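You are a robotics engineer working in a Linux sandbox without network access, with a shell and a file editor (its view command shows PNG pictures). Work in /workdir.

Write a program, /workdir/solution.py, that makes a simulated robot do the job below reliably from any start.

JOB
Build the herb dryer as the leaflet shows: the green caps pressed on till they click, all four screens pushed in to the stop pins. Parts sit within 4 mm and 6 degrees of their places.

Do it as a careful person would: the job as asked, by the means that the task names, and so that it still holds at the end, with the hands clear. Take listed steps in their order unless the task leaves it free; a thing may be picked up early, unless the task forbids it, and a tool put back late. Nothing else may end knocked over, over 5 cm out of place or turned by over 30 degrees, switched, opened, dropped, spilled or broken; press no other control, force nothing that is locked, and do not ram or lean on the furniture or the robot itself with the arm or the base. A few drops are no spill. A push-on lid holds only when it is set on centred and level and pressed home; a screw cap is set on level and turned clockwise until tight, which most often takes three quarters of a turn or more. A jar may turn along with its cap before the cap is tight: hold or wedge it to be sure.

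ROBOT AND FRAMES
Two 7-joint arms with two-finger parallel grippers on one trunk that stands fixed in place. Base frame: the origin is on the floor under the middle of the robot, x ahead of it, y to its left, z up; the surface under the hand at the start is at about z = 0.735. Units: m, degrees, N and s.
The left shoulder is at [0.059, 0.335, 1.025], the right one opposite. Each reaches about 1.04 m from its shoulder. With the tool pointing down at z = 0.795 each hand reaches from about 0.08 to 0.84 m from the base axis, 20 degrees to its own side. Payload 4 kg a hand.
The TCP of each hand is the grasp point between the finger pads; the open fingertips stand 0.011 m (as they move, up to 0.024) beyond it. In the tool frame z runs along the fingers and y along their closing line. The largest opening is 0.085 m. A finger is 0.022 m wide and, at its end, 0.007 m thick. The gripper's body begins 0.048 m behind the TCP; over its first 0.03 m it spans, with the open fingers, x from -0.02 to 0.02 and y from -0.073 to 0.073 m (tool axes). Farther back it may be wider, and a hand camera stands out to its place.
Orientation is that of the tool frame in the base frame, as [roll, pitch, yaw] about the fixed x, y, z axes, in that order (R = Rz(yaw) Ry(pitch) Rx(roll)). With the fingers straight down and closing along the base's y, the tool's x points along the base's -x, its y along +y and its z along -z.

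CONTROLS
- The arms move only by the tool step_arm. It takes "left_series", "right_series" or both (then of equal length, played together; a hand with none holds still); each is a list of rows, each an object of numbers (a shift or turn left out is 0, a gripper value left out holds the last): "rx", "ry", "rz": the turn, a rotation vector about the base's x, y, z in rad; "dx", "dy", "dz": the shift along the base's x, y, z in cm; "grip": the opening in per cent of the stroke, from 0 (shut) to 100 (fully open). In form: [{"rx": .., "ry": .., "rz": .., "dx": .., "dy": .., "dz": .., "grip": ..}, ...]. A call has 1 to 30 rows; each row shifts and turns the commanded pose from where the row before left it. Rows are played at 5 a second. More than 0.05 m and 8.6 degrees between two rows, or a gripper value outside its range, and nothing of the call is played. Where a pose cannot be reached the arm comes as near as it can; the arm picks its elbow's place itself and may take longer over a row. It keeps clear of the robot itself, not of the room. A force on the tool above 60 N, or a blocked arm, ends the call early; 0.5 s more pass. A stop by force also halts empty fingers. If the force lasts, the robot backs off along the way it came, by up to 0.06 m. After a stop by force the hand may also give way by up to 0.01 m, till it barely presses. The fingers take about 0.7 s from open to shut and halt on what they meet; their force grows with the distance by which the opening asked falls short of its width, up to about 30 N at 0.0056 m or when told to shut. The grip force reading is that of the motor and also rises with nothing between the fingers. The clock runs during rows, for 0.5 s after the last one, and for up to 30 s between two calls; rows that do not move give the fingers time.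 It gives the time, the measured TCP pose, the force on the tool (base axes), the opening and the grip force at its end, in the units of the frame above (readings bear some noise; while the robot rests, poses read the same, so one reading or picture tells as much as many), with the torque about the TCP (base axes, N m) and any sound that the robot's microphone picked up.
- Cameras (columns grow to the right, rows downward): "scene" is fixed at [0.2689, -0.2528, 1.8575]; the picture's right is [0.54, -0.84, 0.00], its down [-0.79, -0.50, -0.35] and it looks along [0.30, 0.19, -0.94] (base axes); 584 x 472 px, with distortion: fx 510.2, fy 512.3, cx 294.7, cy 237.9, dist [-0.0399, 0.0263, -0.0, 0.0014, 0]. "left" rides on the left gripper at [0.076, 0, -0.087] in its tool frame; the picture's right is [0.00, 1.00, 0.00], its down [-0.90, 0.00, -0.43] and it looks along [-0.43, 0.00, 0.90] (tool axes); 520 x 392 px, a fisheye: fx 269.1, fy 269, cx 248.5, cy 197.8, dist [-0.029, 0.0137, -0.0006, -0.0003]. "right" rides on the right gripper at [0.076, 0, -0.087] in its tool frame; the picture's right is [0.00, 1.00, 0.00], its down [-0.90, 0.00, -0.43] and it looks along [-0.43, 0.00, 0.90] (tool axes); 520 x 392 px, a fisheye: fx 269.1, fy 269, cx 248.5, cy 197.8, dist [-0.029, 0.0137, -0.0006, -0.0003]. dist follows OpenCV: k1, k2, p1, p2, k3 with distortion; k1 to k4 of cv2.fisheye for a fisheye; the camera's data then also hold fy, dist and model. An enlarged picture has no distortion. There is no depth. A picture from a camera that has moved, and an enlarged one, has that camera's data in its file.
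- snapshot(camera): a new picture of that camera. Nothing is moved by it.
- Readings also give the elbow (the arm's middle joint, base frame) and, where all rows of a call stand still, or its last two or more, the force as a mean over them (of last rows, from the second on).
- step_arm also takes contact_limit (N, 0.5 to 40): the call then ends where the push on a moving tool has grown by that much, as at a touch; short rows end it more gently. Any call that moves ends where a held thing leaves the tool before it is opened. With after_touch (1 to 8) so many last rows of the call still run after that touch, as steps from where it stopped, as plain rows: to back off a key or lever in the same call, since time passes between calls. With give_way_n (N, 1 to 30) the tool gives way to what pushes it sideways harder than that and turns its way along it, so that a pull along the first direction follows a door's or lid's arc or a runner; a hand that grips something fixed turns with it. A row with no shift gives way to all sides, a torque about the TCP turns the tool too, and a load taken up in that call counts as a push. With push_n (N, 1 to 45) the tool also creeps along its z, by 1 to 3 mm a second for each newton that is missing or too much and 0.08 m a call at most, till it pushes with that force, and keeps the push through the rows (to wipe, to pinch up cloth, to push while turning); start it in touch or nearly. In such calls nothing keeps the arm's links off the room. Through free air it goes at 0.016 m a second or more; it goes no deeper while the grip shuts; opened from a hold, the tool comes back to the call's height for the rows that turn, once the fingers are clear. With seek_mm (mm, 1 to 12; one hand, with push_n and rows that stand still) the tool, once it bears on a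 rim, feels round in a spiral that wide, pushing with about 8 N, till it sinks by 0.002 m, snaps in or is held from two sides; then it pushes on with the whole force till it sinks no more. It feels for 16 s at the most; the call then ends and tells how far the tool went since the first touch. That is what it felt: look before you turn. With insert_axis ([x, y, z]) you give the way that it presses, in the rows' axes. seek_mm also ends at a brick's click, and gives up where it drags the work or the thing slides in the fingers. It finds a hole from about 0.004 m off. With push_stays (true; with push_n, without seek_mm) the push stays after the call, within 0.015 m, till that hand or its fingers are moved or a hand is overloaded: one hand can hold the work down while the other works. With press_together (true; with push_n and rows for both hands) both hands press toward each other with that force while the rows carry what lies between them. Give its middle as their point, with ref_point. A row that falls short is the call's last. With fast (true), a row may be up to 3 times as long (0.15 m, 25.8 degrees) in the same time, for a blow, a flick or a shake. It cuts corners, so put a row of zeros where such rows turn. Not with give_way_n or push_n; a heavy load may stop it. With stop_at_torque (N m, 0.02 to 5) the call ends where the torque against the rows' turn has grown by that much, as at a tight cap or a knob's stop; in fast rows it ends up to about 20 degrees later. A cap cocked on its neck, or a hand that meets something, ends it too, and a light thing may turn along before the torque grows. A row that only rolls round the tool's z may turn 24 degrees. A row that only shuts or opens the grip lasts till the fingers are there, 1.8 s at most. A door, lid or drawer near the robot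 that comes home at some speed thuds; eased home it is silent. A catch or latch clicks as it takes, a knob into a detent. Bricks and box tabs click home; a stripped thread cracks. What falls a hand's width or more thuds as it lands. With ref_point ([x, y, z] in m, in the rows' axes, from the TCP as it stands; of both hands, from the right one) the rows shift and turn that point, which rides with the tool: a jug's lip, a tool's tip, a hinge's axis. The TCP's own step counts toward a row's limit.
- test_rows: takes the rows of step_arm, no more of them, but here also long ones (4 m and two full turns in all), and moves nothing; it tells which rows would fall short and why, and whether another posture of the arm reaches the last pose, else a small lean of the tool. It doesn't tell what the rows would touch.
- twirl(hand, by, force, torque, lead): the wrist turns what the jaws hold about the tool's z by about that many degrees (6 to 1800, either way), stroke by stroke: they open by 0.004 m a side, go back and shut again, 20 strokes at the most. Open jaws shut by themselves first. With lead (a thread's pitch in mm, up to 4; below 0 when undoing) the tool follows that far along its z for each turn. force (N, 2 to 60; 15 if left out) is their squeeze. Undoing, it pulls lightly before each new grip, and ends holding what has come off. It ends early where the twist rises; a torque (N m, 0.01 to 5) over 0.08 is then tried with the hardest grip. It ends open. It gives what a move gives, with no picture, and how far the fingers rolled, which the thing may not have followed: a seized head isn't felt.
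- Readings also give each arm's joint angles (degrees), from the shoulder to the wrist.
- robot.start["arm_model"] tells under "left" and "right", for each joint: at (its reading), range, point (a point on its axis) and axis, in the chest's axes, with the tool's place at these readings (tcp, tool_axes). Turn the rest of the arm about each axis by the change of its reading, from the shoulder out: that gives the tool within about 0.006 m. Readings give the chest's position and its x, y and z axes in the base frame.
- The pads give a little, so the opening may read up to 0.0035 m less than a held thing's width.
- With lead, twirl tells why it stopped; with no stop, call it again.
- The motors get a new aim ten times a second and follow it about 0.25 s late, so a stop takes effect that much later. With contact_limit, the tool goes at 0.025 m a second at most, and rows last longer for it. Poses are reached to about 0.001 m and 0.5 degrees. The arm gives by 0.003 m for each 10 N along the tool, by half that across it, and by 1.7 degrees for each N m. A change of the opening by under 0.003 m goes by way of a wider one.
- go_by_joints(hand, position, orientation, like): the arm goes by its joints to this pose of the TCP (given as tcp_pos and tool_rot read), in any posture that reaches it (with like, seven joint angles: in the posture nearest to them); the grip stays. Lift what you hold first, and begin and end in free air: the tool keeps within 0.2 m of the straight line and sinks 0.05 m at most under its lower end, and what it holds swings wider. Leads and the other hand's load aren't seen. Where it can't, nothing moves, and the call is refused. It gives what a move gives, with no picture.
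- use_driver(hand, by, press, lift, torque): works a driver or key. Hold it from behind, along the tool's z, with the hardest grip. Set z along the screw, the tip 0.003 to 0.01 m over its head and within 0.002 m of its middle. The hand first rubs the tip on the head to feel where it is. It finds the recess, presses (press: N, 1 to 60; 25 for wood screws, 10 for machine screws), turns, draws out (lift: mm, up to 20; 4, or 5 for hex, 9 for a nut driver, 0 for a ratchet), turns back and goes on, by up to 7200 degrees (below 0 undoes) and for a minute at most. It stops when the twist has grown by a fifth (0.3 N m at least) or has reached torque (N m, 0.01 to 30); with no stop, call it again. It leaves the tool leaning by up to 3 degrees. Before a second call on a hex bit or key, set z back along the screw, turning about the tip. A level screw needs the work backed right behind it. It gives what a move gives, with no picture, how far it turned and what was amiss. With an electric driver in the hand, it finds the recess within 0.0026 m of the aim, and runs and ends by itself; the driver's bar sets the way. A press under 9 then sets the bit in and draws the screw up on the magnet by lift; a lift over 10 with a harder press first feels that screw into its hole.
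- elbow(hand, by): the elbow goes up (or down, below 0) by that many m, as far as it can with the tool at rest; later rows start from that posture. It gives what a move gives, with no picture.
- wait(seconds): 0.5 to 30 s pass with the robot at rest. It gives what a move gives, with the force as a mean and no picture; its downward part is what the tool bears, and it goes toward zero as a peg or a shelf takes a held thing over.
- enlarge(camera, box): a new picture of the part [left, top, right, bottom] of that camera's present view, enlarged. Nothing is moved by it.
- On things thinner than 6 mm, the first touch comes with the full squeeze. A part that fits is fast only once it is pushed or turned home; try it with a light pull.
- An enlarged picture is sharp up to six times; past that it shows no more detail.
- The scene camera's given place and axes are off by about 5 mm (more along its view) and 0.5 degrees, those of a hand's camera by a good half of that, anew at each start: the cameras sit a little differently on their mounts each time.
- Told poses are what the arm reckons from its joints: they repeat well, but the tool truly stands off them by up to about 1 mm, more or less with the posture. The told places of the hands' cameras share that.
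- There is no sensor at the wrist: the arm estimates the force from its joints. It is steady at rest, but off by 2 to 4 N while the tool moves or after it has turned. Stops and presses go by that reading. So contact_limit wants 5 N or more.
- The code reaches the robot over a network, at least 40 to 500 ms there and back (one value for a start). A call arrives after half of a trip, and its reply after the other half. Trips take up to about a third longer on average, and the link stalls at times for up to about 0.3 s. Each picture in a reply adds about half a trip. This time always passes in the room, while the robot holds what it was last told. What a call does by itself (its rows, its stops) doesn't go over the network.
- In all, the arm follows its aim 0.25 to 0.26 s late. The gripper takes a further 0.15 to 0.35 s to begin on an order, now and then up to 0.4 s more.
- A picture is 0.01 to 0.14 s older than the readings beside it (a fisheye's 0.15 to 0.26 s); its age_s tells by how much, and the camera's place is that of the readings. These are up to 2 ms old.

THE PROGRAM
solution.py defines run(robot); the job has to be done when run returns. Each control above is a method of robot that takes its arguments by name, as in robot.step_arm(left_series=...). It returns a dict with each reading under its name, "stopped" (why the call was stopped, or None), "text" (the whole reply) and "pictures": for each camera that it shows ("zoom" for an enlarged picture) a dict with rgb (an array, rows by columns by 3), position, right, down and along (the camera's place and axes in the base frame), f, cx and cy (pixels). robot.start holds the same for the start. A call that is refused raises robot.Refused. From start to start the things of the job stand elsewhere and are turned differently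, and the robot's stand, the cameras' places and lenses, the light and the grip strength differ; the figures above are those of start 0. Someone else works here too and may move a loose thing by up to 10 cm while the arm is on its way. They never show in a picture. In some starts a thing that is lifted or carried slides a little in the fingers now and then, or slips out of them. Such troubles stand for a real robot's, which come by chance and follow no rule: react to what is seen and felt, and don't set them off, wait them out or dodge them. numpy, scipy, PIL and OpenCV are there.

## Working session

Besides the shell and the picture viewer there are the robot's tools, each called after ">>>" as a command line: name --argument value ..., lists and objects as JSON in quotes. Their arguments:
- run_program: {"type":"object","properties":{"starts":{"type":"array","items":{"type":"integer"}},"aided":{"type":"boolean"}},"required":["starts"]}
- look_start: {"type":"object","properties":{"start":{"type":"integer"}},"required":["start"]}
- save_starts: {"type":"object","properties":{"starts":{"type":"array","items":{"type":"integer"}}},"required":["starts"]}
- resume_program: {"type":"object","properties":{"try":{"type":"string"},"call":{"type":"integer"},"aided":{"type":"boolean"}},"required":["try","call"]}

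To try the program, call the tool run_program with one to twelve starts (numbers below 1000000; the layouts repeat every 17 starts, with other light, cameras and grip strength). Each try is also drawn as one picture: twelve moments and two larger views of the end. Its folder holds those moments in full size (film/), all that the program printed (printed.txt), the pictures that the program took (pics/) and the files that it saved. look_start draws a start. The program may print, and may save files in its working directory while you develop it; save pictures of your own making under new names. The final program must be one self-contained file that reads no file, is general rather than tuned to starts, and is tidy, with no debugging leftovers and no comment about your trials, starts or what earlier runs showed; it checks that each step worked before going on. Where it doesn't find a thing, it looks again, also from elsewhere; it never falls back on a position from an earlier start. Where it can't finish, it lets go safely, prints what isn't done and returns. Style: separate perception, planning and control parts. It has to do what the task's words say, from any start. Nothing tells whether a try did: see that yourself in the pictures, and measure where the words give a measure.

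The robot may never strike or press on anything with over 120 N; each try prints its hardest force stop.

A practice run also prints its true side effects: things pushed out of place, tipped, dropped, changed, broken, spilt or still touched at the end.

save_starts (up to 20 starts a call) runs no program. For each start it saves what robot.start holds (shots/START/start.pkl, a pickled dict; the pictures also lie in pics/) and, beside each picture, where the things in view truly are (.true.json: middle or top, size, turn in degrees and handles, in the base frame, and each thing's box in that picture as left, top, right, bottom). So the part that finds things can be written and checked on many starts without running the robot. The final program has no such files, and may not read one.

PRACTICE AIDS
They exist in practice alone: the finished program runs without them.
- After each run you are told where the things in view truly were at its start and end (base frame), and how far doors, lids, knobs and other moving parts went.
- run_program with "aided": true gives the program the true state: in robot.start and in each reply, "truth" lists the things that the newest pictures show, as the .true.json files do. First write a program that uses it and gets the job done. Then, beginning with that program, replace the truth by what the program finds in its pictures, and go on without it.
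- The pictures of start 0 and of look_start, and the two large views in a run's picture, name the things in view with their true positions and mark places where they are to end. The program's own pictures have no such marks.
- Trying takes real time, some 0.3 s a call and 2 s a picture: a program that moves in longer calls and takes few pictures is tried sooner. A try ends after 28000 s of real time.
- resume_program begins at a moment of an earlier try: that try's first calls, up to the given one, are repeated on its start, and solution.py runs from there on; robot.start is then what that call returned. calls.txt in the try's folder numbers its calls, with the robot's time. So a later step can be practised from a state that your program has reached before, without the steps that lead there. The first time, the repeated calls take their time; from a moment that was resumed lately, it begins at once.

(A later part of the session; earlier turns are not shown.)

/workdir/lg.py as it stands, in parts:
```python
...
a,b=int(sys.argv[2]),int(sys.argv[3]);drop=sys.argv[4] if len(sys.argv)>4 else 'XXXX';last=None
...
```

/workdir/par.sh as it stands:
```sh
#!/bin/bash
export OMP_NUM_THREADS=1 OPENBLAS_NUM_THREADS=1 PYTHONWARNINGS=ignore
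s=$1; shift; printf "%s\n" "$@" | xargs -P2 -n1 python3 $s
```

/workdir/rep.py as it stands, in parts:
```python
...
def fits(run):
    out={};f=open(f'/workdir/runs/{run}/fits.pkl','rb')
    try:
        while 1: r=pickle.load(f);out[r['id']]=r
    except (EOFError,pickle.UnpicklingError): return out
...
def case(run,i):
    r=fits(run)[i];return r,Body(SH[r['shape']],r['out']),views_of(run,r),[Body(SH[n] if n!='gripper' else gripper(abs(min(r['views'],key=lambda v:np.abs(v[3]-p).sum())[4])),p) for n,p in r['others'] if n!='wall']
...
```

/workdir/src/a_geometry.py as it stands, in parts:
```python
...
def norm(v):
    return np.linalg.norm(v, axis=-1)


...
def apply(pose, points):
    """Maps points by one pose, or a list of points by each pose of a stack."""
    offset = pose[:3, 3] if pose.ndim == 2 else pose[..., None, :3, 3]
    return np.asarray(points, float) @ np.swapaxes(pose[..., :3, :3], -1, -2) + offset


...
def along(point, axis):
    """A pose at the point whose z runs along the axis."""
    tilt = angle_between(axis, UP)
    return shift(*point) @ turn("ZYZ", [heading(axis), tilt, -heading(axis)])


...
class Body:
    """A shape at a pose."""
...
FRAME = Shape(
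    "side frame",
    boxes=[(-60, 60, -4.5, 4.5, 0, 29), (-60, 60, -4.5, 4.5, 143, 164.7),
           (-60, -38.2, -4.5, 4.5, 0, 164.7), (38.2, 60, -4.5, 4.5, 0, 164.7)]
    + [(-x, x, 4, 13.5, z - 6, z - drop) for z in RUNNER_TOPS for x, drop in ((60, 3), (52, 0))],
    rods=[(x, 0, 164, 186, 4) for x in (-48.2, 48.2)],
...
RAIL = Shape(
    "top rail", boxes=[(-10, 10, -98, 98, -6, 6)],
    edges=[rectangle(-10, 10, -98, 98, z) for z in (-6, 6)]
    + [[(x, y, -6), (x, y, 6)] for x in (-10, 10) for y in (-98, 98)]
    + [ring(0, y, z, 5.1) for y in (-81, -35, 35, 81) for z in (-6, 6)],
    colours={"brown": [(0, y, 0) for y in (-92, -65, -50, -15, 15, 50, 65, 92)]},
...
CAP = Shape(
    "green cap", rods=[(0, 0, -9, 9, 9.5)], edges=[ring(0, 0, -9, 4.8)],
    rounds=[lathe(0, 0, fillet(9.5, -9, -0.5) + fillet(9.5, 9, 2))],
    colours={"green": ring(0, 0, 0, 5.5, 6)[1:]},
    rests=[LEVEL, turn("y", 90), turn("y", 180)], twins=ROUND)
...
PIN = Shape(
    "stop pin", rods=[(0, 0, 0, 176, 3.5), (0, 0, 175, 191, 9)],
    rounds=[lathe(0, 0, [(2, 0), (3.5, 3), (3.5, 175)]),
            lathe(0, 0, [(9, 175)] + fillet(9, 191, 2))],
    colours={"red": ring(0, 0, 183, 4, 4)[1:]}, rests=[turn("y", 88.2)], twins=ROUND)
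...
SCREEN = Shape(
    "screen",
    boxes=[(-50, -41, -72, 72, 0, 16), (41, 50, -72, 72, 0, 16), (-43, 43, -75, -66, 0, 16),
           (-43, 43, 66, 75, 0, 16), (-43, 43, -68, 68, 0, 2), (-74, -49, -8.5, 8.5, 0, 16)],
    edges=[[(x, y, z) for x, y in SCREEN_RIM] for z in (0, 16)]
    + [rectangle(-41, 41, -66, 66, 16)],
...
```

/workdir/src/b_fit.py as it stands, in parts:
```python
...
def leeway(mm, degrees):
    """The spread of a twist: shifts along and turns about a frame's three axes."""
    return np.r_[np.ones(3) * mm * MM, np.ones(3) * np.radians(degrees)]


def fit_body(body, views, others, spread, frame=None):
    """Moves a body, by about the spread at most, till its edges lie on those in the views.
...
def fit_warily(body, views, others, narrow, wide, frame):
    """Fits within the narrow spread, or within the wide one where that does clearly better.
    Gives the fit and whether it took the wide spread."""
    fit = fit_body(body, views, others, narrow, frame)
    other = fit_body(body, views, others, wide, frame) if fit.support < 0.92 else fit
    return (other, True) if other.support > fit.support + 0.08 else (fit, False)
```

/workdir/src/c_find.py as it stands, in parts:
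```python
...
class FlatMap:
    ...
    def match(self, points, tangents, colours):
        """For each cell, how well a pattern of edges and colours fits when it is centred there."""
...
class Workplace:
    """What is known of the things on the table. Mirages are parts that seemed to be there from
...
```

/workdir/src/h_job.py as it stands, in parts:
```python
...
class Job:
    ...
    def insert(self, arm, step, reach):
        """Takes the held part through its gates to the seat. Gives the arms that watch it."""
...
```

View /tmp/o.png

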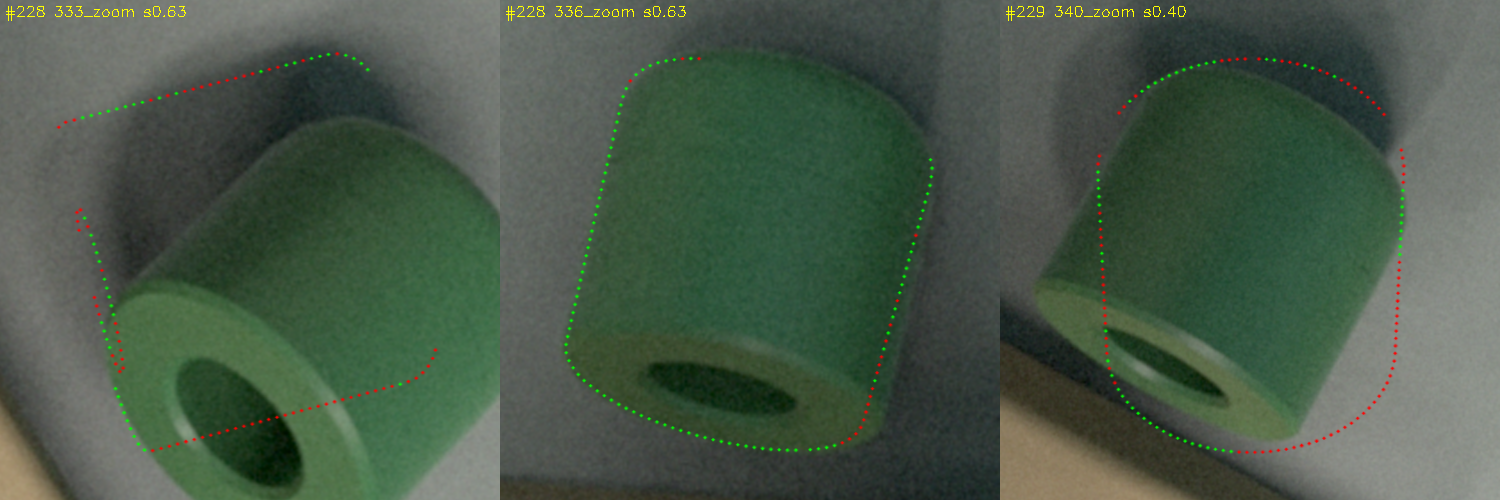

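```bash
cd /workdir && python3 lg.py 016_start25 876 897 'LINE_UP|fit #' | grep -v "T frame\|T rail\|T cap\|T pin" | cut -c1-170; grep -E "^ *89[2-6] " runs/016_start25/calls.txt | cut -c1-260; python3 - <<'EOF'
import re,glob
# loaded swings: truth of the load at leg ends
base={0:(.621,-.084),1:(.621,.016),2:(.671,.016),3:(.471,-.084),4:(.621,-.084),5:(.521,-.034),8:(.521,-.134),9:(.521,.066),11:(.621,-.084),13:(.521,.066),14:(.521,-.034),16:(.521,-.084)}
for f in sorted(glob.glob('/workdir/runs/016_*/log.txt')):
    n=int(f.split('start')[1].split('/')[0]);b=base[n%17];o=[]
    for l in open(f):
        m=re.match(r'\[(\d+) .*truth \w+ (\w+) \(([-\d.]+), ([-\d.]+), ([-\d.]+)\)',l)
        if m and m[2] not in('leaflet','base'):
            x,y,z=map(float,m.groups()[2:]);ins=min(x-b[0]+.25,y-b[1]+.57);h=z-.735
            if h>0.07 and (ins-0.3*h<0.03 or h>0.45): o.append(f"{m[2][:3]}{m[1]}:{ins*100:.0f}/{h*100:.0f}")
    print(n,*o)
EOF
```

```text
876 INSPECT -(395.9 -349.7 743.1)(0 0 0)
876 NEXT_TRANSFER 
876 NEXT_TRANSFER -left 15^/0>15^/0 area217 cost12.7 (-68.5 0 28.9)(180.0 -15.0 0)
876 PICK 
877 r J (396.2 -449.1 1011.5) F(1 0 -1) gap85.3
878 r J (339.9 -574.6 1079.6) F(1 1 -2) gap85.3
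879 l rows1(0 0 0) grip39 (300.0 305.6 1080.2) F(0 2 1) gap33.3
880 l J (518.5 128.9 1222.6) F(0 0 3) gap33.3
881 l J (729.0 -62.1 1397.3) F(-1 -1 4) gap33.3
882 l J (776.8 -173.5 1250.1) F(0 0 3) gap33.3
883 l J (624.6 -291.7 1022.1) F(1 1 2) gap33.3
884 l J (315.4 -350.0 815.4) F(0 0 0) gap33.3
887 l rows4(4.0 1.3 -17.5) L7.0 (319.9 -348.8 797.3) F(0 1 3) gap33.3
888 l rows7(7.0 0.1 -25.9) L7.0 (327.0 -348.5 772.2) F(-1 0 0) gap33.3
889 l rows1(0 0 0) grip0 (327.0 -348.5 772.3) F(-1 0 -1) gap17.9
891 T screen (383 -348 796) -90.0 0
891 l rows8(-0.1 0 44.9) (326.5 -348.4 816.7) F(1 1 -2) gap17.9
894 T screen (235 -338 628) -83.0 167
894 l J (286.6 -334.2 888.9) F(0 0 -1) gap0.0
894 SETBACK in fit_part the screen left the fingers
894 FREE_HANDS 
894 SURVEY 
895 T screen (-134 -409 8) -72.0 180
895 l J (286.5 -334.5 888.7) F(0 0 -1) gap0.0 heard: thud stopped (left hand): the held thing left the tool; the commanded pose is now the measured one
895 SETBACK in survey the left arm was stopped: stopped (left hand): the held thing left the tool; the commanded pose is now the measured one
895 FREE_HANDS 
895 SURVEY 
896 l J (520.3 -423.9 1262.9) F(0 0 2) gap0.0
897 l J (458.6 -470.6 1298.7) F(0 -3 2) gap0.0
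892 1543.3 s wait
893 1543.4 s enlarge
894 1547.4 s go_by_joints
895 1548.9 s go_by_joints
896 1552.7 s go_by_joints
17 rai206:10/24 cap361:4/15 cap424:5/28 cap483:4/8 cap605:3/11 cap763:7/12 scr1018:4/14 scr1126:-1/16 scr1182:9/21
18 scr806:-5/11 scr860:-0/21 scr912:48/57 scr913:38/51 scr914:34/46
19
20
21 lev20:-23/29 rai190:8/22 cap497:9/28 scr744:4/14 scr795:4/10 scr851:4/20 scr940:0/18
22 lev18:-23/29 cap340:-0/9 scr758:8/20 scr807:5/13 scr867:5/11 scr923:-2/18 scr950:2/11
25 cap402:3/10 cap403:5/29 cap449:2/9 scr743:8/22 scr838:5/16
26 scr858:6/19 scr911:9/21 scr962:-1/15 scr963:5/22 scr964:8/27 scr965:7/27 scr966:5/24 scr967:7/17
28 rai206:9/24 pin744:26/54 pin745:23/61 pin746:28/63 pin747:34/52 pin947:2/17 scr1123:-1/14 scr1182:7/16 scr1233:4/15 scr1315:-4/18
30 lev22:-23/29 cap476:2/14 cap584:10/28 scr895:0/14 scr945:3/36 scr1006:6/19 scr1062:7/17
31 scr747:8/20 scr796:5/10 scr854:6/18 scr937:2/11
33 lev18:-23/29 cap480:6/22 scr719:6/20 scr769:-1/18 scr822:-12/20 scr908:-8/17 scr939:12/29
```

```bash
cd /workdir && cat > t26.py <<'EOF'
"""replay of two-view load fits: old result against a side-first variant"""
from rep import *
LEAD={CAP:(0,0,-.009),PIN:(0,0,0),FRAME:(0,0,0),RAIL:(0,0,0),SCREEN:(.05,0,.016)}
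def sup(b,V,O): return fit_body(b,V,O,leeway(0.02,0.005)).support
run=sys.argv[1];F=fits(run);out=[];last=None
for i,r in F.items():
    if not(np.allclose(r['spread'],leeway((1.2,0.8,0.6),0.7)) and np.abs(r['views'][0][2]-r['views'][-1][2]).max()>0.02) or r['call']>925: continue
    if last and last[0]==r['shape'] and r['call']-last[1]<25: continue
    last=r['shape'],r['call']
    r,b,V,O=case(run,i);n=F.get(i+1)
    old=n['out'] if n and n['call']==r['call'] and n['shape']==r['shape'] and n['support']>r['support']+0.08 else r['out']
    own=[v for v in V if np.abs(v.pose-V[0].pose).max()<0.02];side=[v for v in V if v not in own];S=b.shape
    f,_=fit_warily(Body(S,r['pose']),own,O,leeway((1.2,0.8,0.6),0.7),leeway((7,1,7),(1,9,1)),r['frame'])
    lead=apply(f.pose,LEAD[S]);ray=along(lead,own[0].eye-lead)
    g=fit_body(Body(S,f.pose),side,O,leeway((0.4,0.4,3),1.5),ray)
    j=fit_body(Body(S,g.pose if g.support>0.5 else f.pose),V,O,leeway(0.5,0.7),ray)
    d=(apply(j.pose,LEAD[S])-apply(old,LEAD[S]))*1000
    so=[sup(Body(S,p),W,O) for p in(old,j.pose) for W in(own,side)]
    out.append(f"{S.name.split()[-1][:3]}#{i} g{g.support:.2f} d{norm(d):.1f} "+' '.join(f'{x*100:.0f}' for x in so) if norm(d)>0.45 or abs(so[0]+so[1]-so[2]-so[3])>0.15 else S.name.split()[-1][0])
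print(run,' | '.join(out),flush=True)
EOF
time ./par.sh t26.py 016_start{17,18,21,22,25,26,28,30,31,33}
```

```text
016_start17 f | f | r | r | rai#167 g0.85 d2.4 79 76 25 85 | r | cap#271 g0.81 d0.5 98 53 97 74 | cap#319 g0.79 d3.3 86 31 77 82 | cap#344 g0.82 d3.3 90 29 86 87 | cap#368 g0.87 d2.9 89 33 83 86 | c | cap#416 g0.87 d2.3 89 46 90 57 | c | c | c | c | pin#574 g0.88 d1.9 77 83 74 89 | pin#595 g0.87 d1.8 65 83 50 88
016_start18 f | f | r | r | r | r | c | cap#216 g0.94 d1.8 98 39 86 85 | c | c | c | pin#306 g0.91 d0.8 87 92 82 90 | pin#335 g0.77 d0.7 55 64 54 64 | pin#357 g0.93 d3.3 85 92 86 93 | pin#373 g0.92 d1.1 88 91 84 92 | s | s | s | s
016_start21 f | f | rai#90 g0.92 d1.2 92 87 78 92 | r | r | r | c | c | c | c | cap#283 g0.79 d4.2 100 41 94 77 | p | pin#365 g0.91 d0.8 91 90 92 91 | s | s | s
016_start22 f | f | rai#96 g0.89 d1.7 92 76 24 89 | r | r | r | cap#227 g0.94 d3.5 99 37 90 95 | cap#247 g0.80 d5.5 99 38 74 90 | cap#259 g0.83 d5.2 99 8 90 84 | c | c | c | c | p | p | p | pin#420 g0.91 d1.0 85 88 70 90 | s | s | s
016_start25 f | f | r | rai#122 g0.90 d0.5 90 92 88 89 | r | r | c | c | c | cap#277 g0.90 d1.1 97 41 86 92 | c | c | p | pin#359 g0.91 d0.6 90 90 87 90 | pin#373 g0.95 d1.1 89 89 87 94 | p | s | s
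016_start26 f | f | r | r | r | r | c | c | c | c | c | pin#356 g0.92 d1.0 81 90 85 87 | p | p | pin#421 g0.85 d1.4 56 85 71 85 | s | s | s
016_start28 f | f | r | r | r | r | c | c | c | c | c | c
016_start30 f | f | r | rai#135 g0.82 d1.8 84 69 33 78 | r | r | c | c | cap#338 g0.45 d2.5 53 82 59 49 | cap#371 g0.25 d8.5 60 26 55 8 | c | c | c | pin#490 g0.38 d9.2 75 93 87 47 | pin#507 g0.60 d9.3 81 91 95 58 | pin#524 g0.91 d2.4 50 91 56 91 | pin#545 g0.82 d0.7 81 81 73 82 | s
016_start31 f | f | rai#100 g0.86 d1.1 84 82 81 90 | r | r | r | c | c | c | c | c | p | pin#361 g0.67 d8.3 81 89 13 66 | p | p | s | s | s
016_start33 f | f | rai#95 g0.84 d2.1 87 74 25 83 | rai#121 g0.87 d0.8 88 84 77 76 | r | r | c | c | c | cap#292 g0.93 d4.6 84 84 88 94 | c | pin#329 g0.83 d0.5 83 78 82 83 | pin#350 g0.89 d4.9 85 84 87 89 | p | p | s | s | s
real	2m36.530s
user	4m40.900s
sys	0m3.974s
```

```bash
cd /workdir && python3 rep.py 016_start30 338 371; python3 lg.py 016_start30 452 590 ' J |LINE_UP|frame s|POST' | grep -v "T frame\|T rail\|T screen\|T pin" | grep -v "^46.*#\|^45.*#\|^47[0-9] #" | cut -c1-110 | awk 'NR<75'
```

```text
452 r J (572.9 -268.9 828.7) F(5 4 -1) gap35.2
455 r J (618.4 -301.4 852.2) F(3 1 -3) gap35.2
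458 r J (682.1 -453.8 865.6) F(6 4 -2) gap35.2
459 r J (701.7 -465.7 885.7) F(6 5 -4) gap35.2
460 r J (593.7 -355.5 837.2) F(2 1 -2) gap35.2
462 INSPECT -(629.3 -307.3 747.2)(-176.7 53.2 -178.2)
462 NEXT_TRANSFER 
462 NEXT_TRANSFER -right 7v/-1>30^/120 area221 cost7.8 (19.2 0 -6.1)(0 -60.0 0) STAGE (361.0 125.8 752.7)(0.3 
462 PICK 
463 r rows1(0 0 0) grip41 (593.9 -355.8 837.0) F(2 2 0) gap35.2
464 r J (709.1 -478.2 876.5) F(4 5 -2) gap35.2
465 r J (640.7 -305.8 810.5) F(3 1 -2) gap35.2
468 r rows4(-1.5 0.2 -18.0) L7.0 (639.9 -305.0 792.8) F(2 1 0) gap35.2
469 r rows7(-3.2 -0.9 -26.8) L7.0 (635.7 -305.8 766.2) F(-1 1 1) gap35.2
470 T cap (629 -306 747) -143.0 126
470 r rows1(0 0 0) grip0 (635.8 -305.8 766.4) F(-2 0 1) gap18.8
472 T cap (630 -306 792) -143.0 126
472 r rows8(0.2 -0.1 45.0) (636.8 -305.9 811.7) F(-4 -1 -2) gap18.8
473 T cap (629 -307 792) -143.0 126
475 T cap (507 -9 1127) -75.0 97
475 r J (507.7 -14.4 1146.5) F(-4 -1 0) gap18.8
476 T cap (295 38 873) -108.0 111
476 r J (304.5 38.5 890.6) F(-4 -2 -1) gap18.8
477 T cap (361 126 792) 32.0 89
477 r J (363.9 120.8 811.2) F(-7 -4 1) gap18.8
477 LAY_DOWN 
480 T cap (361 127 756) 32.0 89
480 r rows12(-0.3 0.9 -35.9) L7.0 (363.7 121.7 775.5) F(0 0 -1) gap18.8
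481 T cap (360 126 753) 30.0 90
481 r rows1(0 0 0) grip41 (363.6 121.7 775.5) F(-1 1 -1) gap34.8
482 r rows5(11.1 -19.3 38.6) (374.7 101.4 814.1) F(0 1 -1) gap34.8
482 INSPECT 
483 r J (255.8 -33.6 950.1) F(1 1 -2) gap34.8
484 r J (299.9 -373.9 1080.0) F(3 4 -3) gap34.8
485 l J (413.4 228.1 1012.4) F(-4 -5 -6) gap34.8
486 l J (378.2 104.3 855.9) F(-2 -5 -7) gap34.8
489 l J (338.6 173.0 856.5) F(-3 -2 -3) gap34.8
490 l J (377.2 190.6 836.4) F(-1 -1 -2) gap34.8
492 #316 cap s0.77 (359.6 125.7 749.6)(-0.6 -0.5 0) d(-1.4 -0.4 -2.6)(-0.6 -0.5 0)
492 #317 cap s0.38 (361.2 126.6 746.6)(175.3 9.3 179.6) d(0.2 0.6 -5.6)(4.6 -9.3 0)
492 #318 cap s0.71 (361.0 126.5 747.3)(-15.8 82.6 14.7) d(0 0.5 -4.9)(-0.1 -7.4 30.5)
492 #319 cap s0.63 (360.2 126.0 748.6)(-172.6 85.7 -142.4) d(-0.8 -0.1 -3.6)(-3.0 3.0 -14.7)
492 #320 cap s0.87 (360.5 126.0 752.5)(165.2 86.1 -75.2) d(-0.5 0 0.3)(-3.9 0 29.6)
492 #321 cap s0.81 (362.9 127.1 747.7)(-171.9 86.7 -53.3) d(1.9 1.1 -4.5)(-2.3 -2.3 -16.5)
492 #322 cap s0.57 (360.7 126.4 751.4)(-15.1 82.3 -164.9) d(-0.3 0.4 -0.8)(0 7.8 30.2)
492 #323 cap s0.76 (360.7 126.3 747.1)(-173.6 86.6 37.0) d(-0.3 0.3 -5.1)(2.4 -2.4 -14.4)
492 #324 cap s0.80 (360.4 126.3 752.6)(168.9 86.6 109.3) d(-0.6 0.3 0.4)(3.4 0.2 30.3)
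492 #325 cap s0.72 (362.8 127.1 747.9)(8.9 85.8 -52.7) d(1.8 1.1 -4.3)(-2.9 -3.0 -16.5)
492 #326 cap s0.51 (358.5 125.1 752.2)(0 0 0.1) d(-1.1 -0.6 0)(0 0 0.1)
492 #327 cap s0.65 (360.1 125.6 752.2)(0 0 0) d(0.5 0 0)(0 0 0)
492 INSPECT -(359.6 125.7 752.3)(-0.6 -0.5 0)
492 NEXT_TRANSFER 
492 NEXT_TRANSFER -left 1/-135>0/180 area287 cost6.4 (0 0 17.5)(180.0 0 180.0)
492 PICK 
493 l rows1(0 0 0) grip41 (376.7 190.5 836.3) F(-1 -2 -2) gap34.8
494 l J (310.6 148.6 867.6) F(-3 -4 -3) gap34.8
495 l J (359.2 126.5 814.9) F(-3 -4 -3) gap34.8
497 #328 cap s0.50 (359.1 126.3 752.3)(-0.7 0 45.0) d(-0.5 0.6 0)(0 0 0)
498 l rows3(-0.1 -0.2 -17.8) L7.0 (359.2 125.9 797.1) F(-1 0 0) gap34.8
499 l rows7(0.1 -0.2 -27.0) L7.0 (358.6 126.2 769.7) F(0 -1 -2) gap34.8
500 T cap (363 130 755) 43.0 90
500 l rows1(0 0 0) grip0 (358.5 126.2 769.8) F(0 -1 -2) gap18.0
502 T cap (363 130 801) 43.0 90
502 l rows8(0.1 -0.1 45.1) (359.0 126.1 815.1) F(2 1 -2) gap17.6
503 T cap (363 131 800) 44.0 90
504 #329 cap s0.43 (359.9 125.8 796.9)(-0.4 0.2 44.6) d(0.4 -0.8 -0.2)(-0.2 -0.1 0)
504 #330 cap s0.50 (358.4 125.5 792.7)(-0.4 1.5 44.6) d(-1.1 -1.1 -4.4)(-1.1 0.9 0)
505 T cap (407 68 968) 2.0 97
505 l J (400.9 67.1 982.7) F(-1 -2 -4) gap17.6
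506 T cap (479 -16 974) 0.0 89
506 l J (473.3 -15.6 988.3) F(-2 -3 -4) gap17.6
506 SNAP_ON 
506 INSERT 
507 T cap (479 -15 974) 0.0 90
```

View /tmp/o.png

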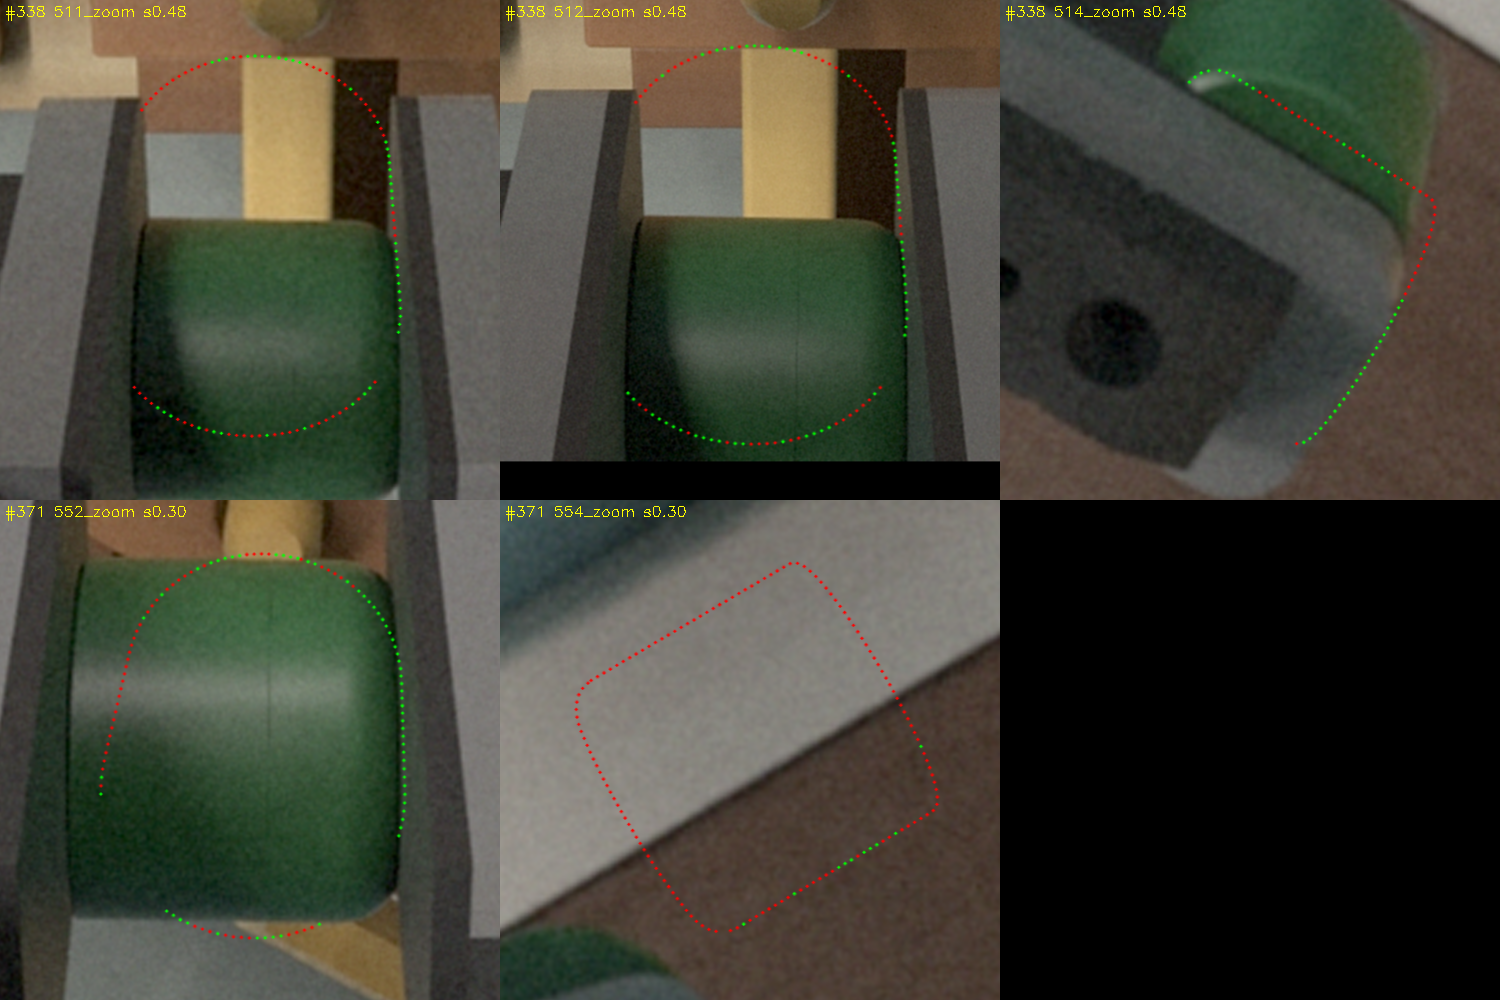

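```bash
cd /workdir && cat > /tmp/st.py <<'EOF'
import sys;sys.path.insert(0,'/workdir')
from rep import *
import collections
D=collections.defaultdict(list)
for run in sorted(glob.glob('/workdir/runs/016_*')):
    F=fits(run.split('/')[-1])
    for i,r in F.items():
        one=np.abs(r['views'][0][2]-r['views'][-1][2]).max()<0.02
        if one and np.allclose(r['spread'],leeway((1.2,0.8,0.6),0.7)):
            n=F.get(i+1);s=max(r['support'],n['support'] if n and np.allclose(n['spread'],leeway((7,1,7),(1,9,1))) and n['support']>r['support']+0.08 else 0)
            D['load',r['shape']].append((round(s,2),run[-2:]+'#'+str(i)))
        if one and np.allclose(r['spread'],Workplace.FLAT) and F[i-1]['call']!=r['call']: D['pick',r['shape']].append((round(r['support'],2),run[-2:]+'#'+str(i)))
for k in sorted(D): v=sorted(D[k]);print(k,len(v),' '.join(f'{a}:{b}' for a,b in v[:14 if 'cap' in k[1] else 6]))
EOF
python3 /tmp/st.py
```

```text
('load', 'green cap') 197 0.43:30#329 0.5:30#391 0.53:30#387 0.55:30#336 0.55:30#369 0.59:30#358 0.59:30#378 0.61:30#345 0.67:30#354 0.83:26#344 0.84:26#340 0.85:17#317 0.85:30#263 0.85:33#290
('load', 'screen') 168 0.77:31#569 0.8:30#582 0.81:22#570 0.83:17#755 0.84:22#460 0.84:26#459
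('load', 'side frame') 96 0.74:17#88 0.77:17#84 0.78:19#61 0.78:31#32 0.79:26#32 0.79:26#45
('load', 'stop pin') 154 0.69:30#539 0.74:26#412 0.8:17#593 0.8:30#543 0.8:31#337 0.8:33#373
('load', 'top rail') 137 0.83:22#166 0.83:31#206 0.84:25#172 0.84:31#111 0.84:31#133 0.84:31#142
('pick', 'green cap') 50 0.25:17#239 0.4:30#229 0.5:30#328 0.83:25#246 0.84:22#218 0.86:31#316 0.88:30#468 0.9:26#199 0.91:17#554 0.91:30#409 0.93:17#226 0.93:26#257 0.93:30#279 0.93:33#254
('pick', 'screen') 48 0.86:17#640 0.88:30#697 0.9:22#569 0.9:26#446 0.9:28#533 0.91:18#390
('pick', 'side frame') 24 0.82:17#69 0.86:19#31 0.86:25#56 0.87:31#31 0.88:18#53 0.88:22#54
('pick', 'stop pin') 27 0.49:28#412 0.6:28#429 0.63:28#405 0.7:28#422 0.8:25#366 0.8:28#444
('pick', 'top rail') 23 0.04:19#87 0.86:31#167 0.86:31#90 0.88:25#88 0.9:33#85 0.92:21#82
```

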